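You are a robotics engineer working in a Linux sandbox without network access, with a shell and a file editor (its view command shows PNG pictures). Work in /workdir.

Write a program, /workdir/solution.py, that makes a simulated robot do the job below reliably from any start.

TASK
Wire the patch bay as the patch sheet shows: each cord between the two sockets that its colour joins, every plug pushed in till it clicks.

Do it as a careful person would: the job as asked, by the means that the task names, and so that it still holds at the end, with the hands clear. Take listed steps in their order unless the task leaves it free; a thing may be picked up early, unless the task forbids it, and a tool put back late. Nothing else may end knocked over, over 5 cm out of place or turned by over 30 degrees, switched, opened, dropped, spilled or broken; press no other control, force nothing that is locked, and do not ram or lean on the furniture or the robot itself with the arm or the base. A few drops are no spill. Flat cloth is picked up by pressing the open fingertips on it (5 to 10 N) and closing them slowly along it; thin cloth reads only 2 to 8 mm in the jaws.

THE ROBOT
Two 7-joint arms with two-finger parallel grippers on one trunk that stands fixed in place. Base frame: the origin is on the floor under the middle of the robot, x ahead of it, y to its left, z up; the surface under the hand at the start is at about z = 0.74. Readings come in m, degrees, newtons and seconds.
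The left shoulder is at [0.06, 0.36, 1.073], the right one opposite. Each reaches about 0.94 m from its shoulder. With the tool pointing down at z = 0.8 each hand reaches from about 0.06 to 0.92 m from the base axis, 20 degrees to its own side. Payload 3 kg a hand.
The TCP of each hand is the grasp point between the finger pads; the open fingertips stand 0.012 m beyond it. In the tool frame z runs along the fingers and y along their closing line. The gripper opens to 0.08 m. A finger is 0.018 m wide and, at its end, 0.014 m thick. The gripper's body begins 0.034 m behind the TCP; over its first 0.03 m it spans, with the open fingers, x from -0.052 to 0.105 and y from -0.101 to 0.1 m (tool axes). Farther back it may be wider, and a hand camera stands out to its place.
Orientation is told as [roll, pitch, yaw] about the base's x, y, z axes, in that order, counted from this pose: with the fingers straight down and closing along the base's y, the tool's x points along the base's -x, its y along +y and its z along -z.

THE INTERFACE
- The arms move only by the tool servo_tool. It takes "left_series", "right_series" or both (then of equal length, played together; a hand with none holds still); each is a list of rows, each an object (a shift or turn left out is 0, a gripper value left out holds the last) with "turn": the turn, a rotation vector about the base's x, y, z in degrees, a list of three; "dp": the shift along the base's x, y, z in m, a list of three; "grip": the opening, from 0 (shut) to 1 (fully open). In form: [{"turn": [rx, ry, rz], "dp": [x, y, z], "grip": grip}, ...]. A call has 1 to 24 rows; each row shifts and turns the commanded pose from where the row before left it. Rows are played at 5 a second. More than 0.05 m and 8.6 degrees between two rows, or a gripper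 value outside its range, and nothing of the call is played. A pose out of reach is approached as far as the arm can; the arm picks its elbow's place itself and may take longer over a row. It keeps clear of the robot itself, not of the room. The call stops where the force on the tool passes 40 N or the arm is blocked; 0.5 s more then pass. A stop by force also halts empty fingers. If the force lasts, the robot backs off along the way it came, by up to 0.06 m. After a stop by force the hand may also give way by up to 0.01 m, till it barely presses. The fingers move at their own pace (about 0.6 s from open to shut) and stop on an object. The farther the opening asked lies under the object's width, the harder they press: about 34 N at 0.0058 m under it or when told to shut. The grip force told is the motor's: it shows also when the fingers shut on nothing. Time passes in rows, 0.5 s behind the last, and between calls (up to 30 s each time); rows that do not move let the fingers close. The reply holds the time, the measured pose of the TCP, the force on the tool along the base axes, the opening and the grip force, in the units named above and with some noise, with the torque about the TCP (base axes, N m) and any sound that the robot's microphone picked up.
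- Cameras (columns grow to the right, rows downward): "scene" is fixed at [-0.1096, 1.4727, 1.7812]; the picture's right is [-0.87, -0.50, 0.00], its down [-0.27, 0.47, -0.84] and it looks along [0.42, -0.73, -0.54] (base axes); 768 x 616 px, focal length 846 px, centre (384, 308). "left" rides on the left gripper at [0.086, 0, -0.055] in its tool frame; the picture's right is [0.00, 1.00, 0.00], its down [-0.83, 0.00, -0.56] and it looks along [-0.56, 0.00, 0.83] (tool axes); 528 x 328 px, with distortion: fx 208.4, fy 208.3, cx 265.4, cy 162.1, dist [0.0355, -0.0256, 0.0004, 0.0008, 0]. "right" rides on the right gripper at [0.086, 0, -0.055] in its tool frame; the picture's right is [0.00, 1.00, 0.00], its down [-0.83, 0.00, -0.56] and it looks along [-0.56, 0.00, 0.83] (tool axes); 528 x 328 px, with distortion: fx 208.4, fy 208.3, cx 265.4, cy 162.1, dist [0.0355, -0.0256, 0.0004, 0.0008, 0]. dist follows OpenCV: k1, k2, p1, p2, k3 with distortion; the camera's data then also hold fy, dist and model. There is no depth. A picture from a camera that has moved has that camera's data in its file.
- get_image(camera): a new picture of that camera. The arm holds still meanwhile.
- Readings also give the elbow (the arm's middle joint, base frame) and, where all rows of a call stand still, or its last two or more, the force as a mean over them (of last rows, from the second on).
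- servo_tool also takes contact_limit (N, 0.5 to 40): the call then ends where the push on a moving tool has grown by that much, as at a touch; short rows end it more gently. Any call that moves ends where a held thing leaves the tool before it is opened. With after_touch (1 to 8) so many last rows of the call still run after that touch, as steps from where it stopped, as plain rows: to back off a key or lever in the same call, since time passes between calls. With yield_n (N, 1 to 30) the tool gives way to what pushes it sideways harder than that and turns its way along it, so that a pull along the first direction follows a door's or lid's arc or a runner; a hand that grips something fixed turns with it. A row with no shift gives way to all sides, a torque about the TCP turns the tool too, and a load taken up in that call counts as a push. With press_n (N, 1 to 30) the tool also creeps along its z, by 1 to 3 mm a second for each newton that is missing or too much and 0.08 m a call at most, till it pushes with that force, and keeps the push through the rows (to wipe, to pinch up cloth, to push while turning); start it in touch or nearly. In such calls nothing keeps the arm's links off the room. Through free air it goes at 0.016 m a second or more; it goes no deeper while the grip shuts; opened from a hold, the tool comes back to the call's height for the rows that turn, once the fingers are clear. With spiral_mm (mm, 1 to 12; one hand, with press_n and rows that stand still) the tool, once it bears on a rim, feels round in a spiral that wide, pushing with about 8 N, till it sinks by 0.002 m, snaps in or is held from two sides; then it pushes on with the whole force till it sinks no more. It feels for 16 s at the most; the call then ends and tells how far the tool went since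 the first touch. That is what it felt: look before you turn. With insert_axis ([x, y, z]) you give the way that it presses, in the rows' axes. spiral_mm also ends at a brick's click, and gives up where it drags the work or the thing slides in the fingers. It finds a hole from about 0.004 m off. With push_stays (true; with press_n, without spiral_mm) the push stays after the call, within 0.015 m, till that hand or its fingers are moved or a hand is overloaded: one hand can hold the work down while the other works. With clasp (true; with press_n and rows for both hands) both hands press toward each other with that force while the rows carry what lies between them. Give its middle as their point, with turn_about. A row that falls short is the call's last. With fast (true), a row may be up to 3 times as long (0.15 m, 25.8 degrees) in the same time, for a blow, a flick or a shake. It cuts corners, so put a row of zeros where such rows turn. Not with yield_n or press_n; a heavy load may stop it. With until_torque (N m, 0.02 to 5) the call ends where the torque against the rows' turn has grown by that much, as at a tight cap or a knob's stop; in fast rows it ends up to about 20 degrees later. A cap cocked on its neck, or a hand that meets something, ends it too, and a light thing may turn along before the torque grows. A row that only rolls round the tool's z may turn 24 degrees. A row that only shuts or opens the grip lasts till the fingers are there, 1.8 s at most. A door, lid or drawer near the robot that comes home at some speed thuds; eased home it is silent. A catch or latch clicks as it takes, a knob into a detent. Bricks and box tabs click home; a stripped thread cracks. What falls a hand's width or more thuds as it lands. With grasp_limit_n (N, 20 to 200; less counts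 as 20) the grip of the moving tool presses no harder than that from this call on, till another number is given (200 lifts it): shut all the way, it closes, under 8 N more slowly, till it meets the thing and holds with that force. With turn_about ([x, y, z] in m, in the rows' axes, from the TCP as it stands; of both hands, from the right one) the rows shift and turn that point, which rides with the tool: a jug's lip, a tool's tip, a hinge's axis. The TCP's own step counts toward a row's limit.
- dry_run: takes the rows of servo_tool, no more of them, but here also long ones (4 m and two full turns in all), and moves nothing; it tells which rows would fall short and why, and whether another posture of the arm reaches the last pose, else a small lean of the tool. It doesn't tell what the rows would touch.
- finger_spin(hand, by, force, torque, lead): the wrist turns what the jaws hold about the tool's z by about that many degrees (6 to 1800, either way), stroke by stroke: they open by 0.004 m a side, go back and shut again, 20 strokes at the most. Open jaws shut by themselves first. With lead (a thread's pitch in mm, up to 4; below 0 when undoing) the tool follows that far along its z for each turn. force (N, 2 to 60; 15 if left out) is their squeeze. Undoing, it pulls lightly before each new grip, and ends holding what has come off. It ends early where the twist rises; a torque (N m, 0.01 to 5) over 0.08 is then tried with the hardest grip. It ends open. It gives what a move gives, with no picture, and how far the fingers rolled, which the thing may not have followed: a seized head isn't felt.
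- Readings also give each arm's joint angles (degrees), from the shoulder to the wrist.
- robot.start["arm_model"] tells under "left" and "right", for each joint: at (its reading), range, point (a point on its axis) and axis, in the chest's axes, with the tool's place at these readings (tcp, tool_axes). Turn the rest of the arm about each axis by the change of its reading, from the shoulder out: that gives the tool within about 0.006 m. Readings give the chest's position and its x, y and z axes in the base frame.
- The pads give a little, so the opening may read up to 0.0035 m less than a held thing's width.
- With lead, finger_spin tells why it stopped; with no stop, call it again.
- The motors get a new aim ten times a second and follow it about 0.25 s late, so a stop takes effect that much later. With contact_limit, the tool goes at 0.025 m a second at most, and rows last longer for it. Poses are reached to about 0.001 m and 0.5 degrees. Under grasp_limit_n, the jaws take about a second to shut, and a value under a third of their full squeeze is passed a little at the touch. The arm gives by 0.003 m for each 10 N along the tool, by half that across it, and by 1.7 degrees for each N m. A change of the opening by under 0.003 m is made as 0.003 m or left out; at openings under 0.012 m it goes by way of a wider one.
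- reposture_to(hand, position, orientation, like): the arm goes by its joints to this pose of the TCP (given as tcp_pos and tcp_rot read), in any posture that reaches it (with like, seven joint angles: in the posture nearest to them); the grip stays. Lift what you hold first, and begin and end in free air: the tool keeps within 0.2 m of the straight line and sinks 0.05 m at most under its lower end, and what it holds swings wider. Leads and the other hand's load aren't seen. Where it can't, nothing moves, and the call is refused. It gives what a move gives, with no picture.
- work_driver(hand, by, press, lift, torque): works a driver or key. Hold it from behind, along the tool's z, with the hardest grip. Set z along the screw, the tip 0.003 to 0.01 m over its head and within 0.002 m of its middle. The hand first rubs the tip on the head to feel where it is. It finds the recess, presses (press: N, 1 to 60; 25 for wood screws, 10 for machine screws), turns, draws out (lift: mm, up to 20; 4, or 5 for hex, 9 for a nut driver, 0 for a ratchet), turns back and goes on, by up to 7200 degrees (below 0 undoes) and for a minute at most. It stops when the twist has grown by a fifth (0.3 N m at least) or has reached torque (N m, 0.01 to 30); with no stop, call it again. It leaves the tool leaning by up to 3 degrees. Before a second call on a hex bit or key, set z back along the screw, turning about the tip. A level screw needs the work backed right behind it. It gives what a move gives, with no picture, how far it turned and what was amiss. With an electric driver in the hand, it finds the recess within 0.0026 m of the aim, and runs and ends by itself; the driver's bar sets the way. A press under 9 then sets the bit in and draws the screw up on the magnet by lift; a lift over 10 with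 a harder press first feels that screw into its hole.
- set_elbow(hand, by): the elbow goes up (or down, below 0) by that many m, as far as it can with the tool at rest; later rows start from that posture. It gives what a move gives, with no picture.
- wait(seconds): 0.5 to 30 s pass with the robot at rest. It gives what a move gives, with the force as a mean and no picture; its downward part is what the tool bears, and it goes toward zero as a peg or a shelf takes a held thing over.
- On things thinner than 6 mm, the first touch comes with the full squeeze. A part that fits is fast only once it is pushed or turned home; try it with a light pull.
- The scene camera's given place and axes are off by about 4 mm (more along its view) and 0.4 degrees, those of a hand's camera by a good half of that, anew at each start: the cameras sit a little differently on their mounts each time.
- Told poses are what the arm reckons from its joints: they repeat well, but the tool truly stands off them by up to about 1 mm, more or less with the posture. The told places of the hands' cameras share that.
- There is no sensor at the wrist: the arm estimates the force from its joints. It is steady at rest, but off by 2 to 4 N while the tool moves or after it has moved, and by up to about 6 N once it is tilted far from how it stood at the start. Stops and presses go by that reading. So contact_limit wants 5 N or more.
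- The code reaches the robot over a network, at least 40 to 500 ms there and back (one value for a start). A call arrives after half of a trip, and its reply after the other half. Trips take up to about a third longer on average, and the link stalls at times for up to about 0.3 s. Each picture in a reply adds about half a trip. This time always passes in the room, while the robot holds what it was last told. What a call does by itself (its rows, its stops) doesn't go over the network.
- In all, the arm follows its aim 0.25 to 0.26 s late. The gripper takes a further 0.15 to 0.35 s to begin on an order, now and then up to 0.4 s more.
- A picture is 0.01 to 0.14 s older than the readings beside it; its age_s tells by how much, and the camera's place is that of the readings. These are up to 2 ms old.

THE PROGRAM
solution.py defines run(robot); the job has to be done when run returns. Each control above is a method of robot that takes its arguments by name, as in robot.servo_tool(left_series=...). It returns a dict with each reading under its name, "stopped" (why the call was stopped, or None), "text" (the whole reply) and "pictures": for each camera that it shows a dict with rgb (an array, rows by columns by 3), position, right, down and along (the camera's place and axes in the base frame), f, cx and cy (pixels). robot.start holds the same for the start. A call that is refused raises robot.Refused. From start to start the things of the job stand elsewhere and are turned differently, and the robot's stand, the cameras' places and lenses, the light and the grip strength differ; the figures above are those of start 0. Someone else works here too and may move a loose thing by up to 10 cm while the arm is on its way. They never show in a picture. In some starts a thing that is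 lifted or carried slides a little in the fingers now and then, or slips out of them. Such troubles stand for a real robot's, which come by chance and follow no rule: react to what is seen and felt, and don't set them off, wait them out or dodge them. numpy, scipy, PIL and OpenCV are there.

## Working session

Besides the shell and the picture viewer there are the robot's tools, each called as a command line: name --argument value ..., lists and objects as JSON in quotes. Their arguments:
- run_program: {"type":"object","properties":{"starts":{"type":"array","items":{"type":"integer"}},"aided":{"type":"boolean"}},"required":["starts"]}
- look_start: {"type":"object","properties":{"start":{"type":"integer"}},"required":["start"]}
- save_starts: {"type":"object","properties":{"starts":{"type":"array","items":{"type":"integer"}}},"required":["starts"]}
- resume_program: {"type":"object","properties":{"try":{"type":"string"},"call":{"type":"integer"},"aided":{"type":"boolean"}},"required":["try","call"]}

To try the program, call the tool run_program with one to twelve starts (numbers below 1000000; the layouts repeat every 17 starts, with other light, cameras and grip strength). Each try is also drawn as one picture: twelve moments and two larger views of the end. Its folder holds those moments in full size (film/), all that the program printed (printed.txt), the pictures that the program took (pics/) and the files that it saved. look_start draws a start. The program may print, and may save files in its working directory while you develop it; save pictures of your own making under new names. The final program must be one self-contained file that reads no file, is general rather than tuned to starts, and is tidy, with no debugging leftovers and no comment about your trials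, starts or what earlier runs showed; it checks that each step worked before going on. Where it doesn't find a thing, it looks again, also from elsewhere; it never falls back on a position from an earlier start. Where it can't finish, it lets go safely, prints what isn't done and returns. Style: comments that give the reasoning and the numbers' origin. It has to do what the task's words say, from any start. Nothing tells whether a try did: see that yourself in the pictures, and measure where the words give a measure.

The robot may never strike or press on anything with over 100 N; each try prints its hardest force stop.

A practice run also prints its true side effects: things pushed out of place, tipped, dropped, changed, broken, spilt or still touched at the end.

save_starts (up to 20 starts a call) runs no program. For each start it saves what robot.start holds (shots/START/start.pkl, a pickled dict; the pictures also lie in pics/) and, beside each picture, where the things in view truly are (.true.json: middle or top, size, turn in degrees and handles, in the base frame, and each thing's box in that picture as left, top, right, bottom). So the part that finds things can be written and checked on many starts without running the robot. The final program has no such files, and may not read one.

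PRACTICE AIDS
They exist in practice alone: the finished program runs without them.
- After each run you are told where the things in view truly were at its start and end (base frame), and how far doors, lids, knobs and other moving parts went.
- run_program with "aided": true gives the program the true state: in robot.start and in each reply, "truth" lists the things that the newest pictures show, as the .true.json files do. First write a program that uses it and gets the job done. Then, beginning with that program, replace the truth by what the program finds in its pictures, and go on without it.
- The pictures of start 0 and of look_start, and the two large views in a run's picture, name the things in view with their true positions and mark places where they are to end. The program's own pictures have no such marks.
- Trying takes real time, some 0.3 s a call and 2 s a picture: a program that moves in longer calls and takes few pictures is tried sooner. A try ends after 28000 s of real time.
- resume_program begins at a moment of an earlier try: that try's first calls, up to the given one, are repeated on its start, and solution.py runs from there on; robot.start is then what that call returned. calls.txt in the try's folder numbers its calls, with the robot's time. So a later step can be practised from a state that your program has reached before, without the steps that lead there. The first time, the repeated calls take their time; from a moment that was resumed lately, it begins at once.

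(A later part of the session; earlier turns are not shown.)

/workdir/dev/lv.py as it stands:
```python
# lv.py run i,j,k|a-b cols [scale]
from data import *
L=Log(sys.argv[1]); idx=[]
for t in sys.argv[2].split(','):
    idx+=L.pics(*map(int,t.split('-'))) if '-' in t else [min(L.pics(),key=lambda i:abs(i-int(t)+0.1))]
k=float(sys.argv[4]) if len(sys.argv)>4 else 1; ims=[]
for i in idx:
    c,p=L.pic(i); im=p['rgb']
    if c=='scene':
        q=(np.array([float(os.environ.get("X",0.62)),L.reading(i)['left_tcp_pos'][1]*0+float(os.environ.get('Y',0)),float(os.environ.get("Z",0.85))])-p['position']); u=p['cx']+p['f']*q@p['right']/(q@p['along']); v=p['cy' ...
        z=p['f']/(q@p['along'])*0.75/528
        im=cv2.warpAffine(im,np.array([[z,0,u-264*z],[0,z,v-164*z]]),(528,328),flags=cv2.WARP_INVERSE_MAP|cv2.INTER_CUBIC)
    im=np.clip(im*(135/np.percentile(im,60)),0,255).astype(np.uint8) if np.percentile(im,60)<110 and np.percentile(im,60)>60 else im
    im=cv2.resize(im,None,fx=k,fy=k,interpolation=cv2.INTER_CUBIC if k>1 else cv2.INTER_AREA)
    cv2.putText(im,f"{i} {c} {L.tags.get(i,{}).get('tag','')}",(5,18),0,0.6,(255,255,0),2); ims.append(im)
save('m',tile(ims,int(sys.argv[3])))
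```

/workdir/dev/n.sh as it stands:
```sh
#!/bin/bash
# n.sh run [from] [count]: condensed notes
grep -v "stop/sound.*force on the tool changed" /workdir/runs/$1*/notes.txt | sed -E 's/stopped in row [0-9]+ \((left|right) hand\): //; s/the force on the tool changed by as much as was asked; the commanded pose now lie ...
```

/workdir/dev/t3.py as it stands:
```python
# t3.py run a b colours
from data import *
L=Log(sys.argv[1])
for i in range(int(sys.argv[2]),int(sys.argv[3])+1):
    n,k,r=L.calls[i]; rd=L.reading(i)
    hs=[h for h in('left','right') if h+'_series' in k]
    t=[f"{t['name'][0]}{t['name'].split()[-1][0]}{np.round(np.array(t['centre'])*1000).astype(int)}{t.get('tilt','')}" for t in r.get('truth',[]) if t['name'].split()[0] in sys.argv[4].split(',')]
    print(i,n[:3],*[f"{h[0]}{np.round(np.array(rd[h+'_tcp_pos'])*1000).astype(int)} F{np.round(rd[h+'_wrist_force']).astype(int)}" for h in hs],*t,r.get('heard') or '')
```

View /workdir/v/m.png

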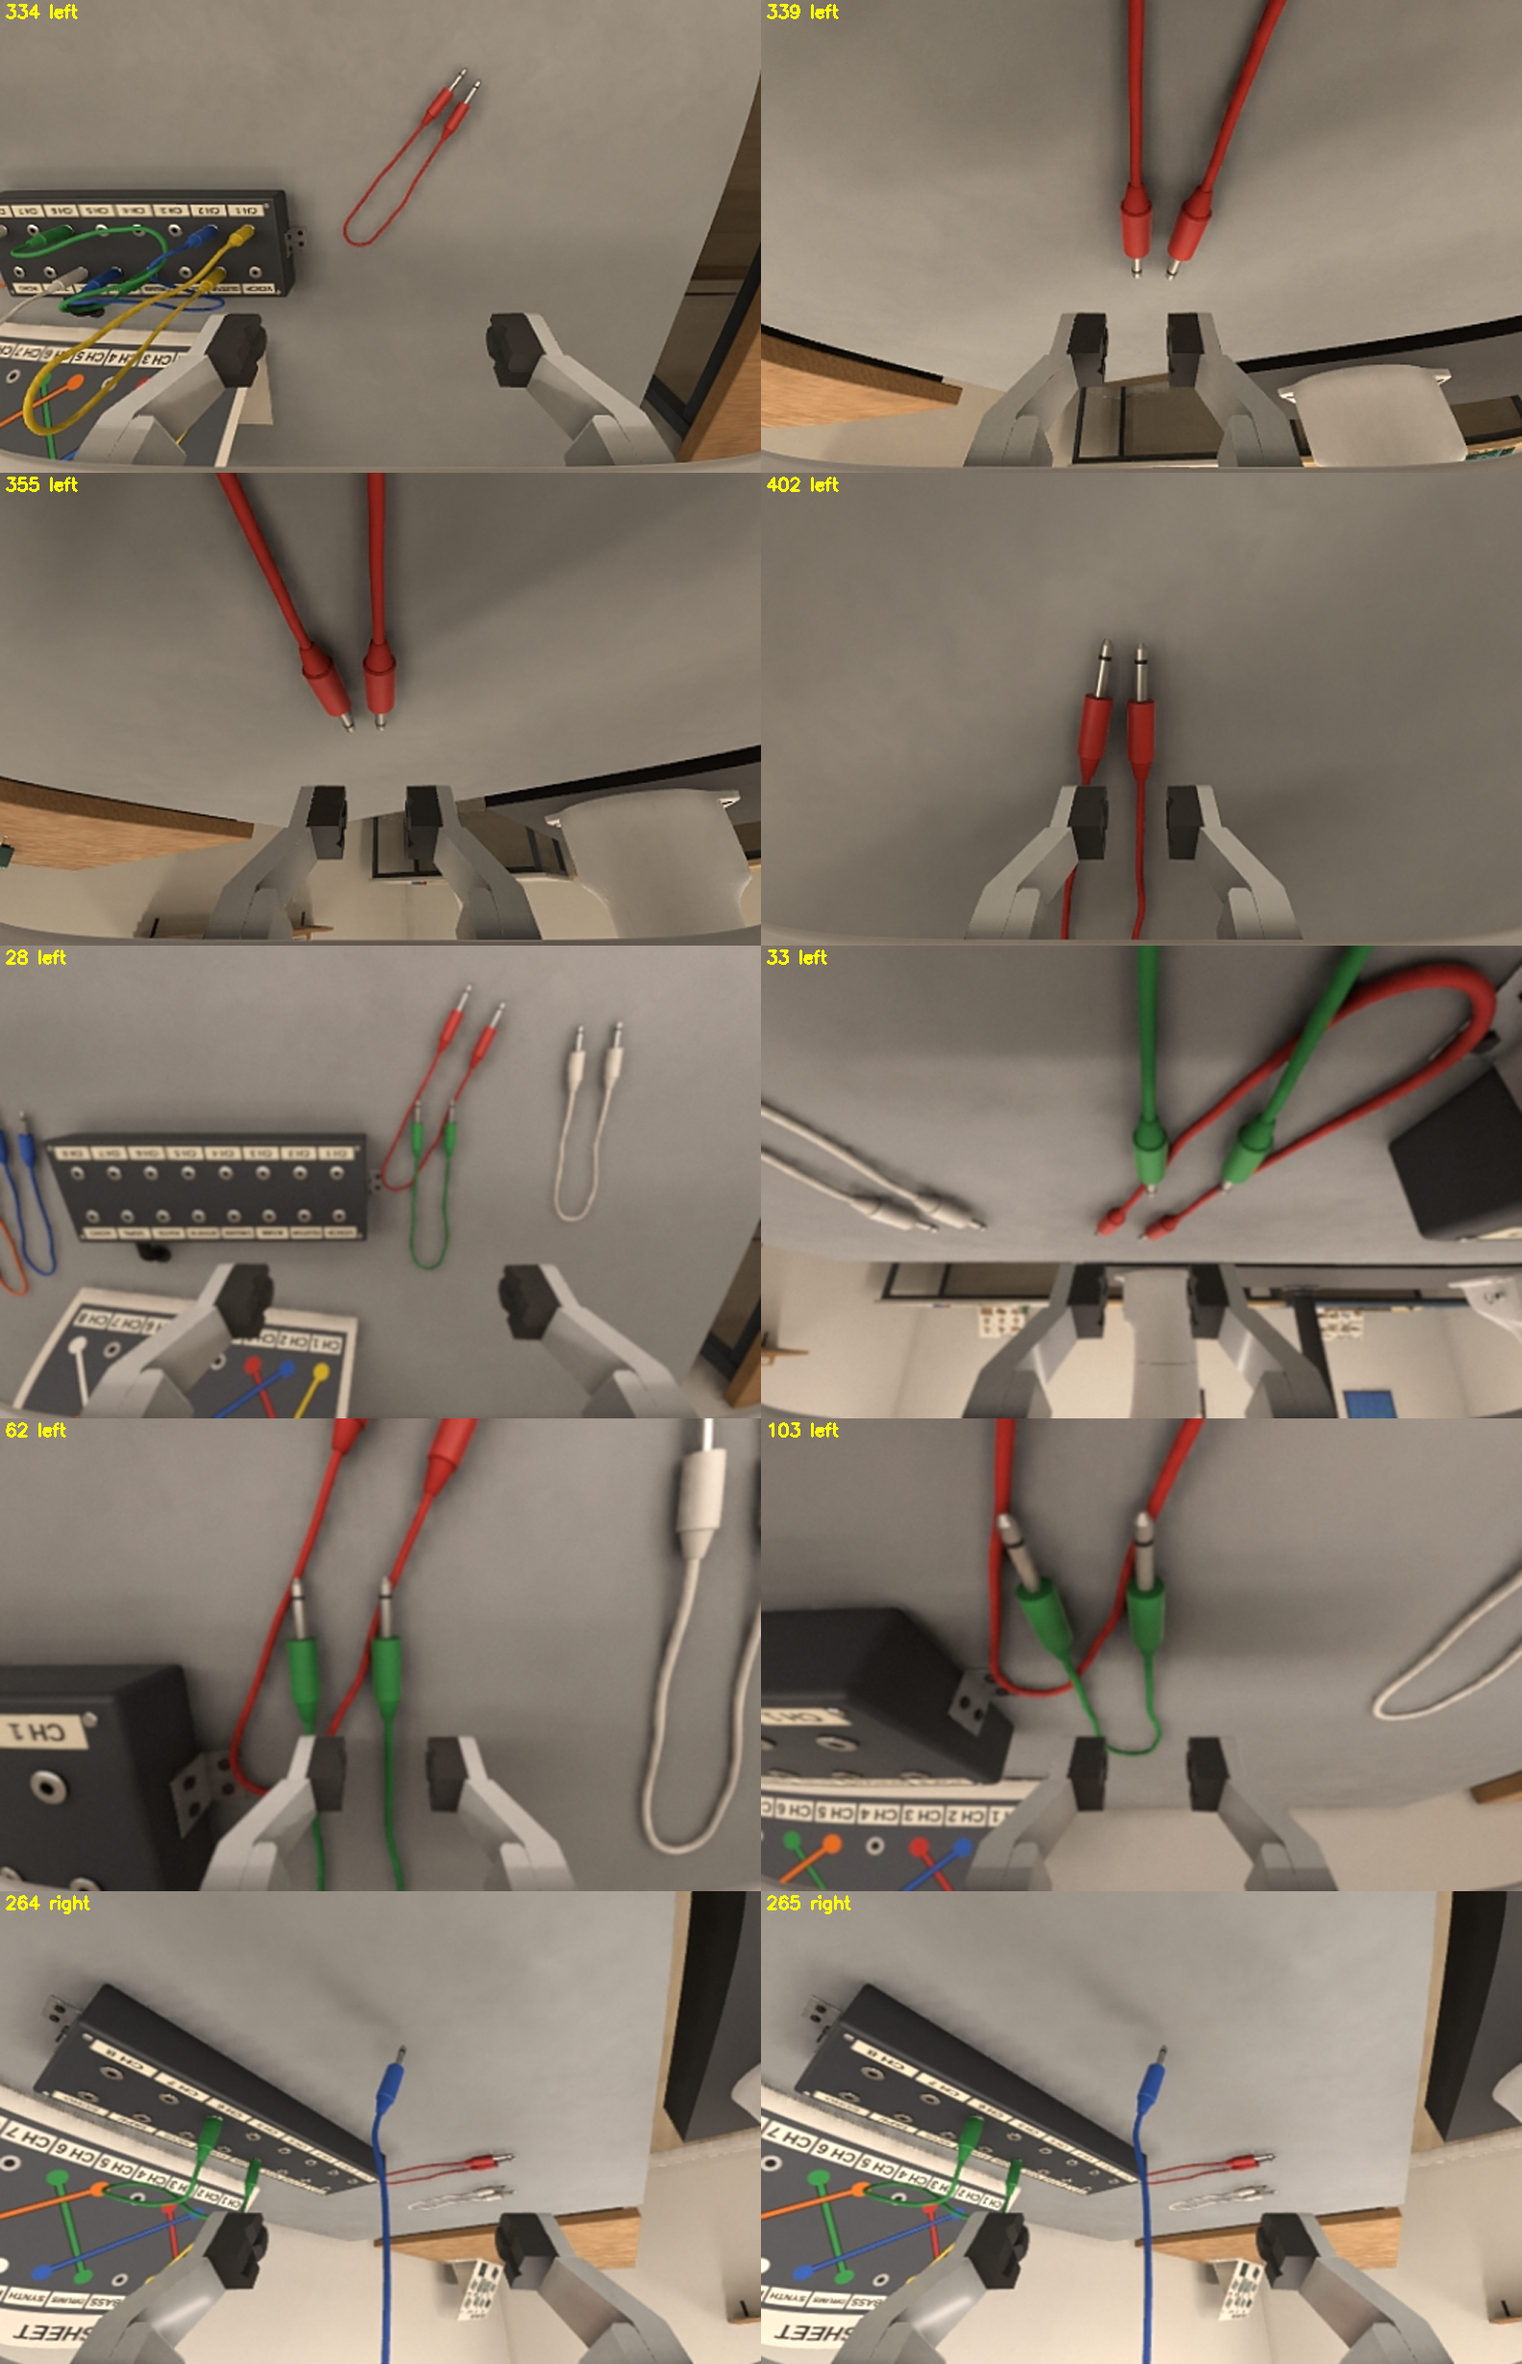

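```bash
cd /workdir; bash dev/n.sh 017_start21 299 16 | cut -c1-200; echo; bash dev/n.sh 017_start26 238 16 | cut -c1-200; echo; bash dev/n.sh 017_start28 283 16 | cut -c1-200; echo; grep -h "passed its limit" runs/017*/notes.txt | cut -c1-80;  bash dev/n.sh 017_start27 125 10 | cut -c1-300; grep -h PRINT runs/017*/notes.txt | cut -d' ' -f4- | sed -E 's/(green|blue|white|yellow|red|orange)/C/; s/(left|right) hand/H/' | sort | uniq -c | sort -rn
```

```text
#299 t711 press 9 SANK [-.008 -.002 -.010 2.4 -.500 1.9] None
#302 t716 grip 0
#303 t716 PRINT Trying again: the left hand missed the white plug.
#312 t740 grip .013
#313 t740   true taken [-.000 -.800 -.800] 1 0
#314 t744   stop/sound None pop
#325 t768 hanging (([60.4 -61.5 38.8], [.277 -.532 -.799], .286))
#325 t768 hanging (([60.8 -61.9 38.5], [.262 -.541 -.798], .253))
#325 t768 PRINT Trying again: the white plug was not seen hanging still.
#340 t806 hanging (([59.9 -48.9 43.6], [.097 -.630 -.770], .234))
#340 t806 hanging (([54.9 -45.1 50.1], [.276 -.667 -.691], .123))
#340 t806 PRINT Trying again: the white plug was not seen hanging still.
#354 t841 hanging (([29.3 43.2 4.6], [-.249 -.036 -.967], .539))
#354 t841 hanging (([29.3 43.9 5.6], [-.243 -.044 -.969], .603))
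#354 t841 take left [-157.2 43.2 8.7] -58 .021 2.84
#359 t852   true round [1.5 2.0 -.400] 15 14

#238 t465 peck .007 .025 (.7, -3.6, 2.2)
#239 t482 press 9 None [.006 .003 -.006 0 -.300 -.800] None
#242 t488 grip 0
#243 t488   true taken [12.5 -13.3 -8.5] 79 0
#243 t488 PRINT Trying again: the left hand missed the white plug.
#251 t509 grip .013
#252 t509   true taken [.500 .900 .900] 1 0
#253 t513   stop/sound None pop
#263 t534 hanging (([38.8 -58.0 36.4], [-.115 -.275 -.954], .133))
#263 t534 hanging (([38.0 -60.2 37.2], [-.176 -.364 -.914], .145))
#263 t534 PRINT Trying again: the white plug was not seen hanging still.
#277 t568 hanging (([12.9 -81.5 51.7], [.553 .183 -.812], .044))
#277 t568 hanging (([11.4 -82.1 49.1], [.659 .308 -.685], .041))
#277 t568 PRINT Trying again: the white plug was not seen hanging still.
#291 t601 hanging (([36.6 -51.4 38.9], [-.266 -.538 -.799], .06))
#291 t601 hanging (([11.0 -86.8 48.9], [.407 .563 -.718], .045))

#283 t655 press 9 None [.005 .006 -.005 -3.0 -1.6 -2.0] None
#287 t661 peck .014 .021 (.6, 2.2, .6)
#288 t679 press 9 None [.002 .004 -.002 -.200 -.300 -.100] None
#291 t685 peck -.014 .021 (-1.6, 1.3, .4)
#292 t702 press 9 None [.002 .001 -.005 .500 -1.6 -.400] None
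#295 t708 grip 0
#296 t708 PRINT Trying again: the right hand missed the yellow plug.
#306 t738 grip .014
#308 t742   stop/sound the force on the tool passed its limit at 40 N (the readings are from after the stop) pop
#308 t742 short left [.639 .060 .850 67.5 46.3 .100] [.639 .061 .854 67.5 46.0 0] [2.3 41.1 17.6 98.8 43.0 56.1 54.5]
#308 t742 PRINT Trying again: the left hand did not arrive (the force on the tool passed its limit at 40 N (the readings are from after the stop)).
#318 t764 hanging (([69.7 71.6 29.4], [-.217 .143 -.965], .729))
#318 t764 hanging (([70.2 74.8 29.1], [-.210 .155 -.965], .718))
#318 t764 take right [159.5 43.5 -7.1] -58 .021 2.33
#324 t778 grip .013
#329 t790 PRINT Trying again: the yellow plug slipped out of the left hand.

#159 t354   stop/sound stopped in row 11 (right hand): the force on the tool pas
#160 t355   stop/sound stopped in row 3 (right hand): the force on the tool pass
#59 t108   stop/sound stopped in row 13 (right hand): the force on the tool pass
#531 t1332   stop/sound stopped in row 1 (right hand): the force on the tool pas
#308 t742   stop/sound stopped in row 13 (left hand): the force on the tool pass
#308 t742 PRINT Trying again: the left hand did not arrive (stopped in row 13 (l
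#136 t262 hanging (([-16.2 -15.7 -13.8], [-.145 -.066 -.987], .806))
#136 t262 hanging (([-16.2 -16.2 -12.4], [-.149 -.067 -.986], .797))
#136 t262 take right [-101.8 53.3 -14.3] -58 .021 2.31
#137 t269 stray right [.439 -.194 .869 257.7 10.2 .200] ([.450 -.141 .840 37.9 31.7 -7.0], [.461 -.088 .811 -101.8 53.3 -14.3]) [51.6 0 -27.1 156.5 25.5 19.0 103.0]
#137 t269 PRINT Trying again: the right arm's joints would throw it off its way.
#155 t318 hanging (([-5.4 -21.6 -12.8], [-.091 -.116 -.989], .797))
#155 t318 hanging (([-5.2 -21.7 -12.6], [-.091 -.116 -.988], .799))
#155 t318 take right [-84.2 52.3 -11.2] -58 .020 1.74
#161 t332   true round [.600 -1.4 -.400] 8 9
#162 t334 grip .013
     34 Trying again: the C plug was not seen hanging still.
     21 Trying again: the H missed the C plug.
     17 Trying again: the fingers met something on their way to the C plug.
      9 Trying again: no loose C plug was found.
      8 Trying again: the C cord hangs in the hand's way.
      5 All cords are wiC.
      4 Trying again: the H did not arrive (out of reach).
      4 Trying again: the C plug slipped out of the H.
      3 Trying again: the H did not arrive (stopped in row 6 (right hand): the held thing left the tool; the commanded pose is now the measuC one).
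      2 Trying again: the C plug did not click.
      1 Trying again: the right arm's joints would throw it off its way.
      1 Trying again: the H did not arrive (stopped in row 6 (left hand): the held thing left the tool; the commanded pose is now the measuC one).
      1 Trying again: the H did not arrive (stopped in row 5 (right hand): the held thing left the tool; the commanded pose is now the measuC one).
      1 Trying again: the H did not arrive (stopped in row 5 (left hand): the held thing left the tool; the commanded pose is now the measuC one).
      1 Trying again: the H did not arrive (stopped in row 3 (right hand): the held thing left the tool; the commanded pose is now the measuC one).
      1 Trying again: the H did not arrive (stopped in row 13 (left hand): the force on the tool passed its limit at 40 N (the readings are from after the stop); the commanded pose is now the measuC one).
      1 Trying again: the H did not arrive (stopped in row 1 (left hand): the held thing left the tool; the commanded pose is now the measuC one).
      1 The C plug has come out again.
```

```bash
cd /workdir; python dev/t3.py 017_start21 313 325 white | cut -c1-200; python dev/t3.py 017_start26 252 263 white | cut -c1-200;  python dev/t3.py 017_start28 303 312 yellow | cut -c1-200; python dev/lv.py 017_start21 313,322,325,337,340,351 3 1; cp v/m.png v/m1.png;  python dev/lv.py 017_start26 252,260,263,274,277,291 3 1; cp v/m.png v/m2.png; python dev/lv.py 017_start28 307,315,318 3 1; python -c "
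import cv2,numpy as np
cv2.imwrite('/workdir/v/m.png',np.vstack([cv2.imread('/workdir/v/m%s.png'%k) for k in ('1','2','')]))"
```

```text
313 get wc[683 -91 815] wp[638 -65 796]1 wp[ 552 -159  797]98 
314 ser r[640 -68 854] F[-1  2  1] wc[681 -89 842] wp[638 -64 835]0 wp[ 551 -159  792]88 pop
315 ser r[ 640  -67 1069] F[-2  1  1] wc[636 -53 972] wp[ 642  -72 1050]26 wp[ 546 -104  796]40 
316 ser r[ 497  -95 1201] F[1 1 3] wc[ 502  -65 1053] wp[ 506 -111 1194]79 wp[518 -73 839]9 
317 ser r[ 498  -95 1109] F[1 1 3] wc[514 -69 972] wp[ 507 -111 1102]79 wp[528 -49 771]33 
318 ser r[ 498  -95 1167] F[0 1 3] wc[ 504  -52 1019] wp[ 507 -111 1160]80 wp[522 -37 805]15 
319 ser r[ 498  -95 1169] F[0 1 2] wc[ 504  -51 1021] wp[ 507 -111 1162]80 wp[520 -34 807]15 
320 ser l[406  50 934] F[1 3 0] wc[ 504  -52 1021] wp[ 507 -112 1162]80 wp[521 -34 807]15 
321 get wc[ 504  -51 1021] wp[ 507 -111 1162]80 wp[521 -34 807]15 
322 get wc[ 504  -51 1021] wp[ 507 -111 1162]80 wp[521 -34 807]15 
323 ser l[492  60 935] F[0 3 1] wc[ 503  -51 1021] wp[ 507 -111 1163]80 wp[521 -34 807]15 
324 get wc[ 504  -51 1021] wp[ 507 -111 1162]80 wp[521 -34 807]15 
325 get wc[ 504  -51 1021] wp[ 507 -111 1162]80 wp[521 -34 807]15 
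252 get wc[ 669 -138  800] wp[ 558 -202  793]84 wp[ 638 -114  796]1 
253 ser r[ 638 -118  854] F[ 0 -1 -2] wc[ 665 -147  816] wp[ 556 -223  793]84 wp[ 637 -114  834]1 pop
254 ser r[ 640 -119 1070] F[0 0 0] wc[ 666 -138  974] wp[ 709 -181  775]34 wp[ 642 -123 1050]27 
255 ser r[ 497 -119 1200] F[1 0 0] wc[ 518 -131 1107] wp[ 547 -147  905]14 wp[ 507 -136 1190]79 
256 ser r[ 497 -121 1110] F[ 2 -1  0] wc[ 520 -132 1019] wp[ 549 -143  820]17 wp[ 507 -138 1100]78 
257 ser r[ 498 -118 1170] F[ 1  0 -1] wc[ 518 -130 1077] wp[ 546 -145  874]13 wp[ 507 -135 1160]79 
258 ser l[405  24 936] F[0 0 0] wc[ 518 -130 1077] wp[ 546 -144  875]14 wp[ 507 -135 1160]79 
259 get wc[ 518 -130 1077] wp[ 546 -144  874]13 wp[ 508 -135 1160]79 
260 get wc[ 518 -130 1077] wp[ 545 -145  874]14 wp[ 507 -135 1160]79 
261 ser l[493  34 935] F[ 1 -2 -1] wc[ 518 -130 1077] wp[ 546 -144  874]13 wp[ 508 -135 1160]79 
262 get wc[ 518 -130 1077] wp[ 546 -144  874]13 wp[ 508 -135 1160]79 
263 get wc[ 518 -130 1077] wp[ 546 -144  874]13 wp[ 508 -135 1160]79 
303 ser l[640  62 816] F[3 2 4] yc[670  72 795] 
304 ser l[639  60 815] F[4 1 4] yc[670  72 795] 
305 ser l[639  61 815] F[ 4 -1  5] yc[671  69 795] 
306 ser l[640  60 816] F[ 6 -4  5] yc[669  67 796] 
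307 get yc[669  67 796] 
308 ser l[639  60 851] F[ 4  0 12] yc[658  60 807] pop
309 ser l[ 497   71 1195] F[ 0 -1  0] yc[ 510   72 1067] 
310 ser l[ 497   69 1109] F[ 0 -2  0] yc[509  64 983] 
311 ser l[ 497   70 1167] F[ 1 -3 -1] yc[ 508   70 1039] 
312 ser l[ 497   70 1170] F[ 0 -1 -2] yc[ 508   69 1042] 
```

View /workdir/v/m.png

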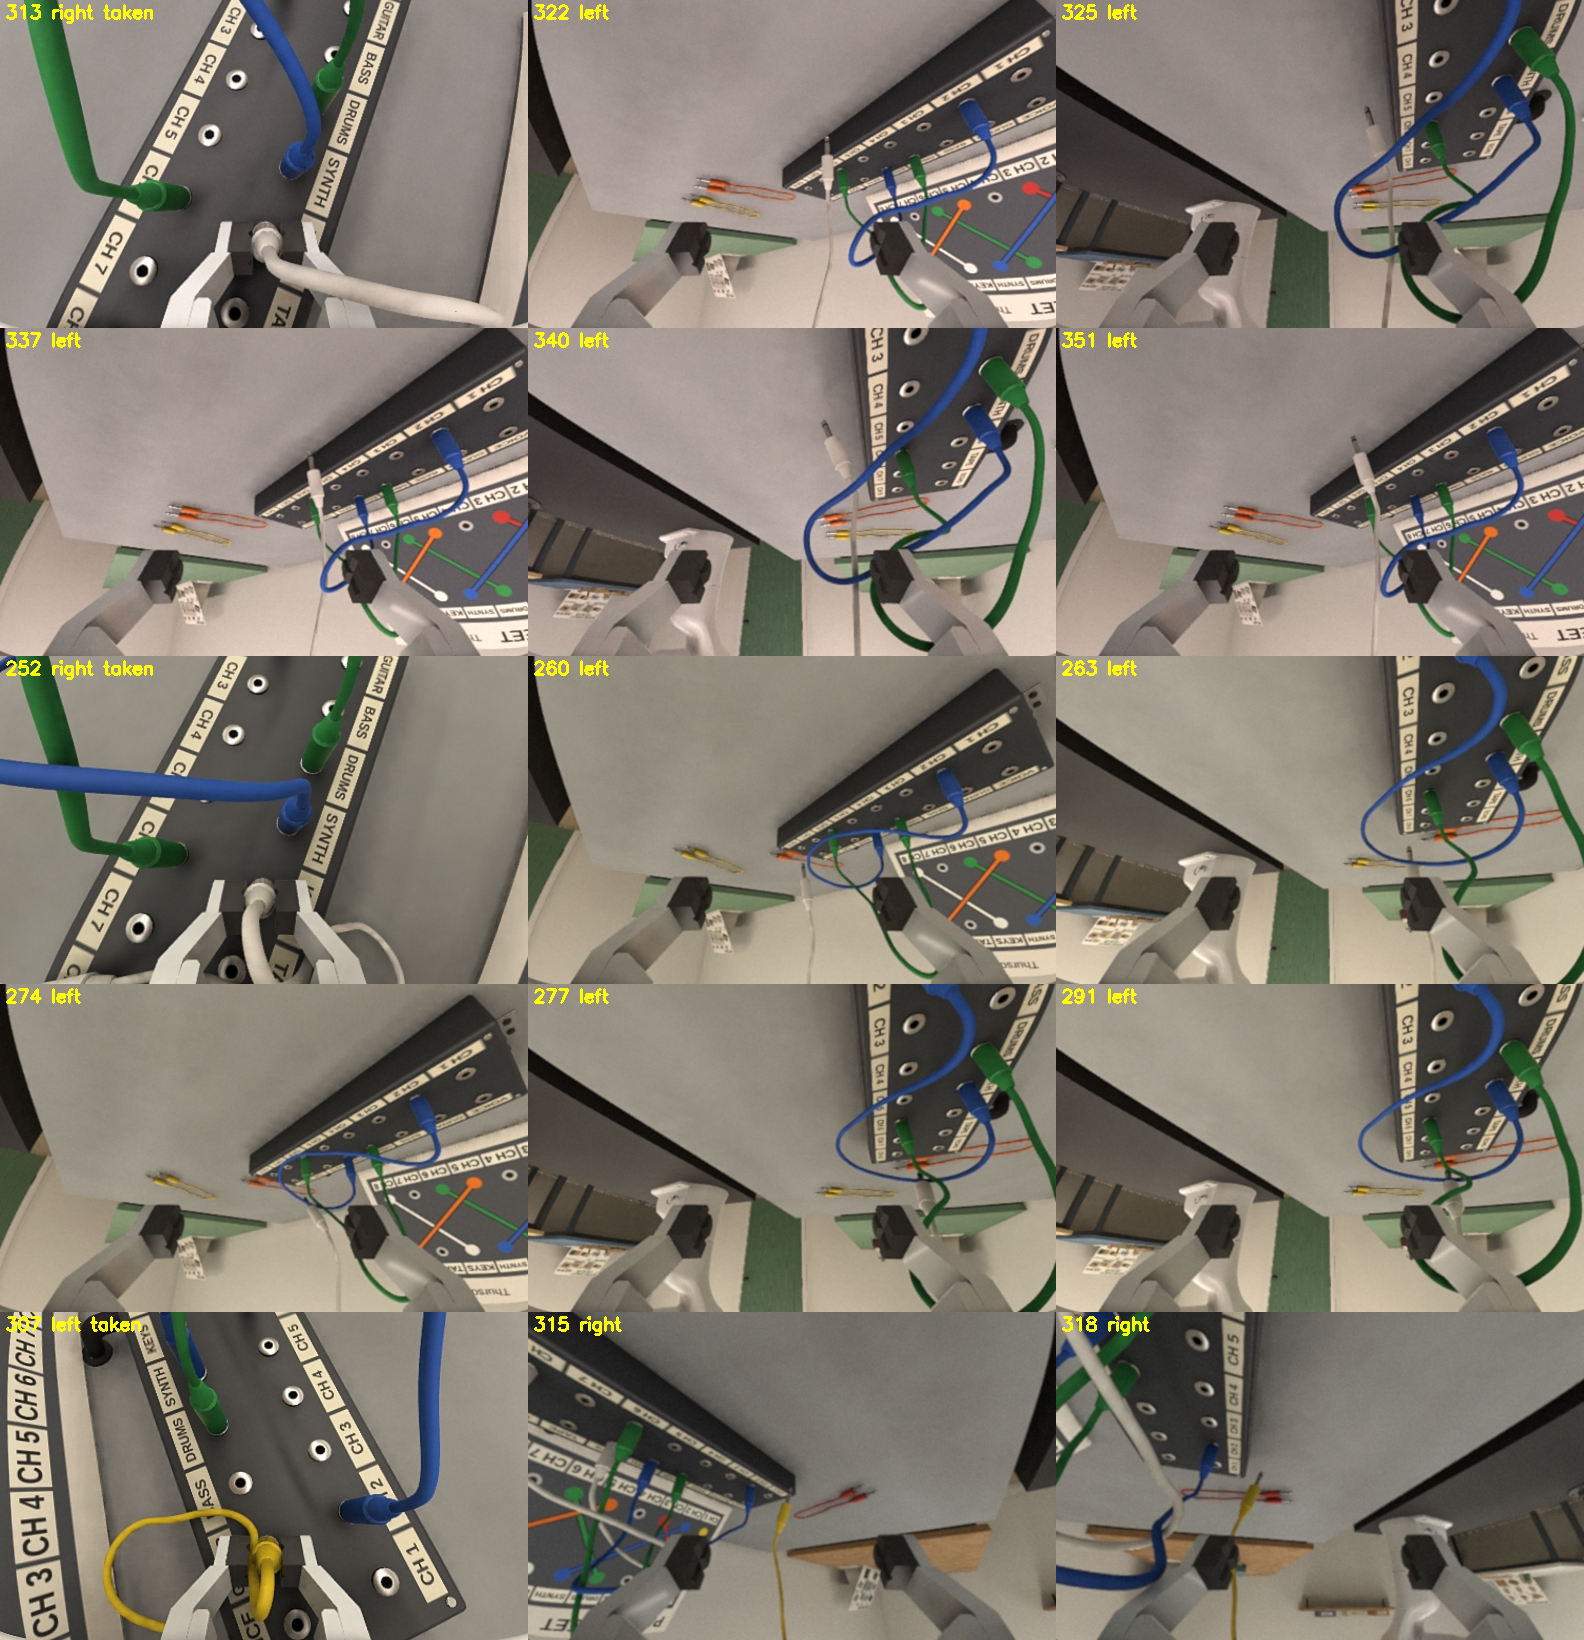

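```bash
cd /workdir; cat dev/a2.py; python dev/a2.py $(for s in $(seq 17 28); do echo 017_start$s; done) | cut -c1-170 | awk '{print}' | head -100
```

```text
from data import *
import re
# all hanging grasps: plan, truth at 'round' and 'taken', width
for run in sys.argv[1:]:
    N=open(glob.glob(f'runs/{run}*')[0]+'/notes.txt').read().split('\n'); colour='?'
    for j,l in enumerate(N):
        w=l.split()
        if len(w)>3 and w[2]=='pick': colour=w[3]
        if len(w)>3 and w[2]=='take':
            nxt=N[j+1:j+7]; k=next((i for i,x in enumerate(nxt) if ' grip ' in x),None)
            if k is None: print(run[-2:],w[0],colour,'no grip'); continue
            f=lambda tag,xs:next((np.round(np.array(re.search(r'\[(.*)\]',x)[1].split(),float)).astype(int).tolist()+x.split()[-2:] for x in xs if 'true '+tag in x),None)
            ang=np.round(np.array(re.search(r'\[(.*)\]',l)[1].split(),float)).astype(int)
            width=float(nxt[k].split()[-1])
            print(run[-2:],w[0],colour[:3],w[3][0],*ang,'|',w[-3],'%.0f'%(float(w[-2])*1e3),'|',*(f('round',nxt[:k]) or '-'),'|',*(f('taken',nxt[k:k+2]) or '-'),'| %.1f'%(width*1e3),'MISS' if not .0115<width<.0155 else '')
17 #48 gre l 24 40 11 | -66 15 | - | - | 0.0 MISS
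17 #72 gre l 82 72 -23 | -66 22 | 1 -1 -1 25 24 | -1 0 0 11 10 | 13.3 
17 #134 blu l -167 70 -18 | -74 15 | 1 -1 0 13 14 | -1 0 -1 7 7 | 12.9 
17 #232 blu r -92 46 -21 | -58 19 | 1 2 0 17 17 | 1 1 0 17 17 | 13.3 
17 #293 whi r -79 66 -4 | -66 18 | 1 2 1 3 2 | 1 0 1 2 2 | 12.9 
17 #353 yel l 92 60 2 | -58 17 | - | - | 13.3 
17 #413 red r 159 73 -6 | -74 29 | 2 -2 1 3 2 | -1 1 1 2 2 | 12.9 
17 #471 ora l -143 73 7 | -74 32 | -1 -1 1 3 2 | -2 0 0 2 2 | 13.3 
18 #49 gre r 158 73 -8 | -74 30 | 1 1 -1 3 3 | -2 0 -1 1 2 | 13.7 
18 #109 blu l -202 67 -39 | -58 22 | 1 0 1 37 33 | -1 0 1 19 20 | 13.7 
18 #129 blu r -73 28 -16 | -66 16 | 1 -1 0 40 39 | 1 0 -2 39 39 | 13.3 
18 #235 blu r 129 52 -25 | -58 22 | 1 1 -1 15 15 | -5 0 -1 15 15 | 13.3 
18 #295 whi r -72 70 3 | -66 19 | -1 -1 -1 4 4 | -4 0 -1 4 4 | 13.3 
18 #354 yel l 80 66 6 | -66 15 | - | - | 13.3 
18 #415 red r 176 76 -5 | -74 19 | 1 0 -1 3 2 | -1 0 -1 3 2 | 13.3 
18 #473 ora l -162 73 3 | -74 31 | 2 1 0 2 1 | -1 -1 1 1 2 | 13.3 
19 #51 gre r 152 78 -13 | -74 27 | 0 -1 1 5 5 | -2 0 2 5 5 | 13.0 
19 #110 blu r -82 66 -7 | -66 15 | 1 1 0 3 3 | 1 0 0 3 3 | 13.0 
19 #176 blu l -153 64 13 | -74 19 | 0 0 0 14 11 | -2 0 0 12 11 | 13.0 
19 #234 whi r -78 67 -4 | -66 15 | 1 0 -1 4 2 | -2 0 -1 1 2 | 13.2 
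19 #293 yel l 99 65 10 | -66 17 | - | - | 13.2 
20 #50 gre l 24 43 10 | -58 22 | 0 -17 10 16 14 | -1 1 9 18 16 | 12.8 
21 #49 gre l 54 73 -22 | -66 23 | 2 0 1 10 10 | -1 0 0 11 10 | 13.4 
21 #108 blu r -90 74 -1 | -66 20 | 1 -1 0 12 11 | -1 0 1 11 8 | 13.3 
21 #175 blu l -168 38 15 | -58 18 | 1 0 0 19 19 | 3 0 -1 22 22 | 13.4 
21 #237 whi r -78 67 -3 | -66 14 | 0 0 0 3 2 | -1 0 0 1 2 | 13.4 
21 #257 whi r -65 70 11 | -66 22 | 1 -1 0 5 5 | -2 0 1 6 5 | 13.4 
21 #354 whi l -157 43 9 | -58 21 | 2 2 0 15 14 | -2 0 -1 16 16 | 13.5 
21 #413 yel l 83 66 9 | -66 15 | - | - | 13.3 
21 #474 red r 161 76 -4 | -74 19 | 1 0 -1 3 3 | -1 0 -1 3 3 | 13.3 
21 #493 red l 93 53 22 | -58 21 | 1 -1 0 12 13 | -1 0 0 14 13 | 13.3 
21 #551 ora l -161 74 4 | -74 31 | 1 0 0 2 1 | -1 0 0 1 1 | 13.3 
21 #576 ora r -95 52 -24 | -58 22 | 1 0 0 14 15 | -1 0 0 15 15 | 13.4 
21 #645 ora r -93 56 -21 | -58 20 | 1 -1 0 11 12 | 0 0 -1 12 12 | 13.3 
22 #51 gre r 157 76 -8 | -74 21 | 1 0 -1 3 3 | -1 0 0 4 3 | 13.0 
22 #123 blu r -97 65 -8 | -66 16 | 0 -1 -1 3 3 | -4 0 4 3 3 | 12.8 
22 #183 whi r -88 48 -17 | -58 20 | 0 -2 0 15 14 | -3 0 0 14 14 | 13.0 
22 #248 yel l 92 59 2 | -58 16 | - | - | 13.0 
22 #326 red r 165 77 0 | -74 23 | 1 1 -1 4 3 | -2 0 -1 4 3 | 12.8 
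22 #400 ora l -161 74 4 | -74 31 | 0 1 0 2 1 | 0 0 0 1 1 | 12.8 
23 #50 gre l 86 64 13 | -66 19 | 0 0 -2 5 6 | -4 0 1 5 6 | 13.3 
23 #112 blu r -20 41 -6 | -66 16 | - | - | 0.0 MISS
23 #135 blu r -73 68 18 | -66 18 | 2 1 1 23 23 | 2 1 1 8 7 | 13.3 
23 #174 blu r -24 42 -9 | -66 20 | - | - | 0.0 MISS
23 #198 blu r -71 72 20 | -66 23 | 3 1 1 23 23 | 1 0 1 10 9 | 13.3 
23 #260 blu l -191 29 5 | -66 21 | 0 -2 -1 38 37 | 2 -1 -10 42 37 | 13.7 
23 #318 blu l -160 41 5 | -58 19 | 1 0 0 18 18 | -1 0 -2 18 18 | 13.3 
23 #380 blu l -153 69 13 | -74 18 | 0 -1 0 8 7 | -3 0 0 7 7 | 13.0 
23 #437 whi r -74 69 1 | -66 19 | 1 2 0 3 3 | -1 0 0 3 3 | 13.3 
23 #497 yel l 81 66 6 | -66 14 | - | - | 13.0 
23 #562 red r 143 71 -7 | -74 28 | 3 -2 1 4 3 | 0 0 0 3 3 | 13.3 
23 #627 ora l -161 73 4 | -74 31 | 0 0 0 3 1 | -1 -1 0 1 1 | 13.3 
23 #686 ora l -152 70 14 | -66 26 | 0 -1 0 7 7 | -2 0 0 6 7 | 13.3 
23 #705 ora l -151 69 15 | -66 24 | 2 0 0 8 7 | -1 0 0 7 7 | 13.3 
24 #118 gre r 160 72 -5 | -74 29 | 1 0 0 3 2 | 0 0 0 2 2 | 13.2 
24 #141 gre l 89 55 16 | -58 21 | 1 0 0 10 9 | 0 0 1 10 9 | 13.0 
24 #244 blu l -159 76 6 | -74 28 | 2 1 0 2 2 | 2 1 0 3 3 | 13.2 
25 #65 gre l 80 67 6 | -66 16 | 0 -1 0 2 2 | -1 0 0 3 3 | 13.2 
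25 #102 gre r 138 53 -14 | -58 21 | 0 1 0 10 9 | -4 -1 0 9 9 | 13.2 
25 #167 blu r -26 36 -13 | -66 8 | - | - | 0.0 MISS
25 #191 blu r -16 36 -2 | -66 10 | - | - | 0.0 MISS
25 #215 blu r -21 39 -3 | -66 22 | - | - | 0.0 MISS
25 #240 blu r -54 28 -9 | -58 21 | - | - | 0.0 MISS
25 #281 blu r -52 46 61 | -66 9 | 0 0 0 54 54 | 0 0 -4 37 38 | 13.2 
25 #353 whi r -95 67 -6 | -66 14 | 0 1 -1 3 2 | -3 0 0 3 2 | 13.2 
25 #415 yel l 82 65 7 | -66 16 | - | - | 13.2 
25 #477 red r 154 53 -13 | -58 17 | 0 1 0 4 4 | -3 0 0 9 9 | 13.2 
26 #51 gre l 59 61 -1 | -58 16 | 1 0 0 3 3 | -3 0 1 3 3 | 13.4 
26 #105 blu l -162 72 5 | -58 23 | 1 0 0 15 15 | -1 1 0 13 14 | 13.3 
26 #142 blu r -86 48 -14 | -58 20 | 1 0 0 13 13 | -1 0 0 13 13 | 13.3 
26 #202 whi r -91 69 -1 | -66 18 | 1 1 0 3 3 | -4 0 0 3 3 | 13.3 
26 #335 whi l -172 71 -7 | -58 19 | 0 0 0 13 14 | -2 0 0 13 14 | 13.3 
27 #49 gre l 44 70 -17 | -66 18 | 2 0 1 15 15 | -1 0 1 9 8 | 13.3 
27 #113 blu l -165 72 0 | -74 30 | 1 1 0 2 2 | -1 0 0 2 2 | 13.3 
27 #136 blue no grip
27 #155 blu r -84 52 -11 | -58 21 | 1 -1 0 8 9 | -2 0 0 8 8 | 13.3 
27 #209 blu l -158 31 9 | -58 19 | 0 1 1 29 28 | -2 0 0 29 28 | 13.3 
27 #278 whi r -72 70 3 | -66 17 | 0 -1 0 4 4 | -3 -1 0 4 4 | 13.3 
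27 #303 whi l -137 46 16 | -58 22 | 1 1 0 15 16 | -6 0 -4 19 16 | 13.3 
27 #361 whi l -152 48 16 | -58 19 | 0 2 0 13 14 | -2 1 -2 15 14 | 13.3 
27 #400 whi r -93 50 -22 | -58 20 | 0 -2 -1 16 15 | -2 -1 -1 15 15 | 13.3 
27 #471 yel l 81 66 6 | -66 15 | - | - | 13.3 
27 #534 red r 142 72 -8 | -74 30 | 1 1 -1 3 3 | -1 0 -1 2 3 | 13.3 
28 #51 gre r 141 72 -9 | -74 29 | 1 1 -1 3 4 | 0 0 0 3 4 | 12.9 
28 #118 blu l -158 67 -10 | -58 21 | 1 0 0 9 10 | -1 0 0 11 10 | 13.3 
28 #182 whi r -90 58 -18 | -58 18 | 0 0 0 3 2 | -3 -1 -1 11 10 | 13.4 
28 #242 yel l 93 57 4 | -58 18 | - | - | 13.0 
28 #318 yel r 160 44 -7 | -58 21 | - | - | 13.2 
28 #372 yel l 96 42 27 | -58 18 | - | - | 13.2 
28 #457 red r 158 76 -7 | -74 18 | 2 1 -1 3 2 | 0 0 0 2 2 | 13.2 
28 #519 red r 143 74 -23 | -74 19 | 1 0 -2 5 6 | 0 0 -1 6 6 | 13.2 
28 #579 ora l -160 73 5 | -74 31 | 1 0 0 2 2 | -1 -1 -1 2 2 | 13.0 
```

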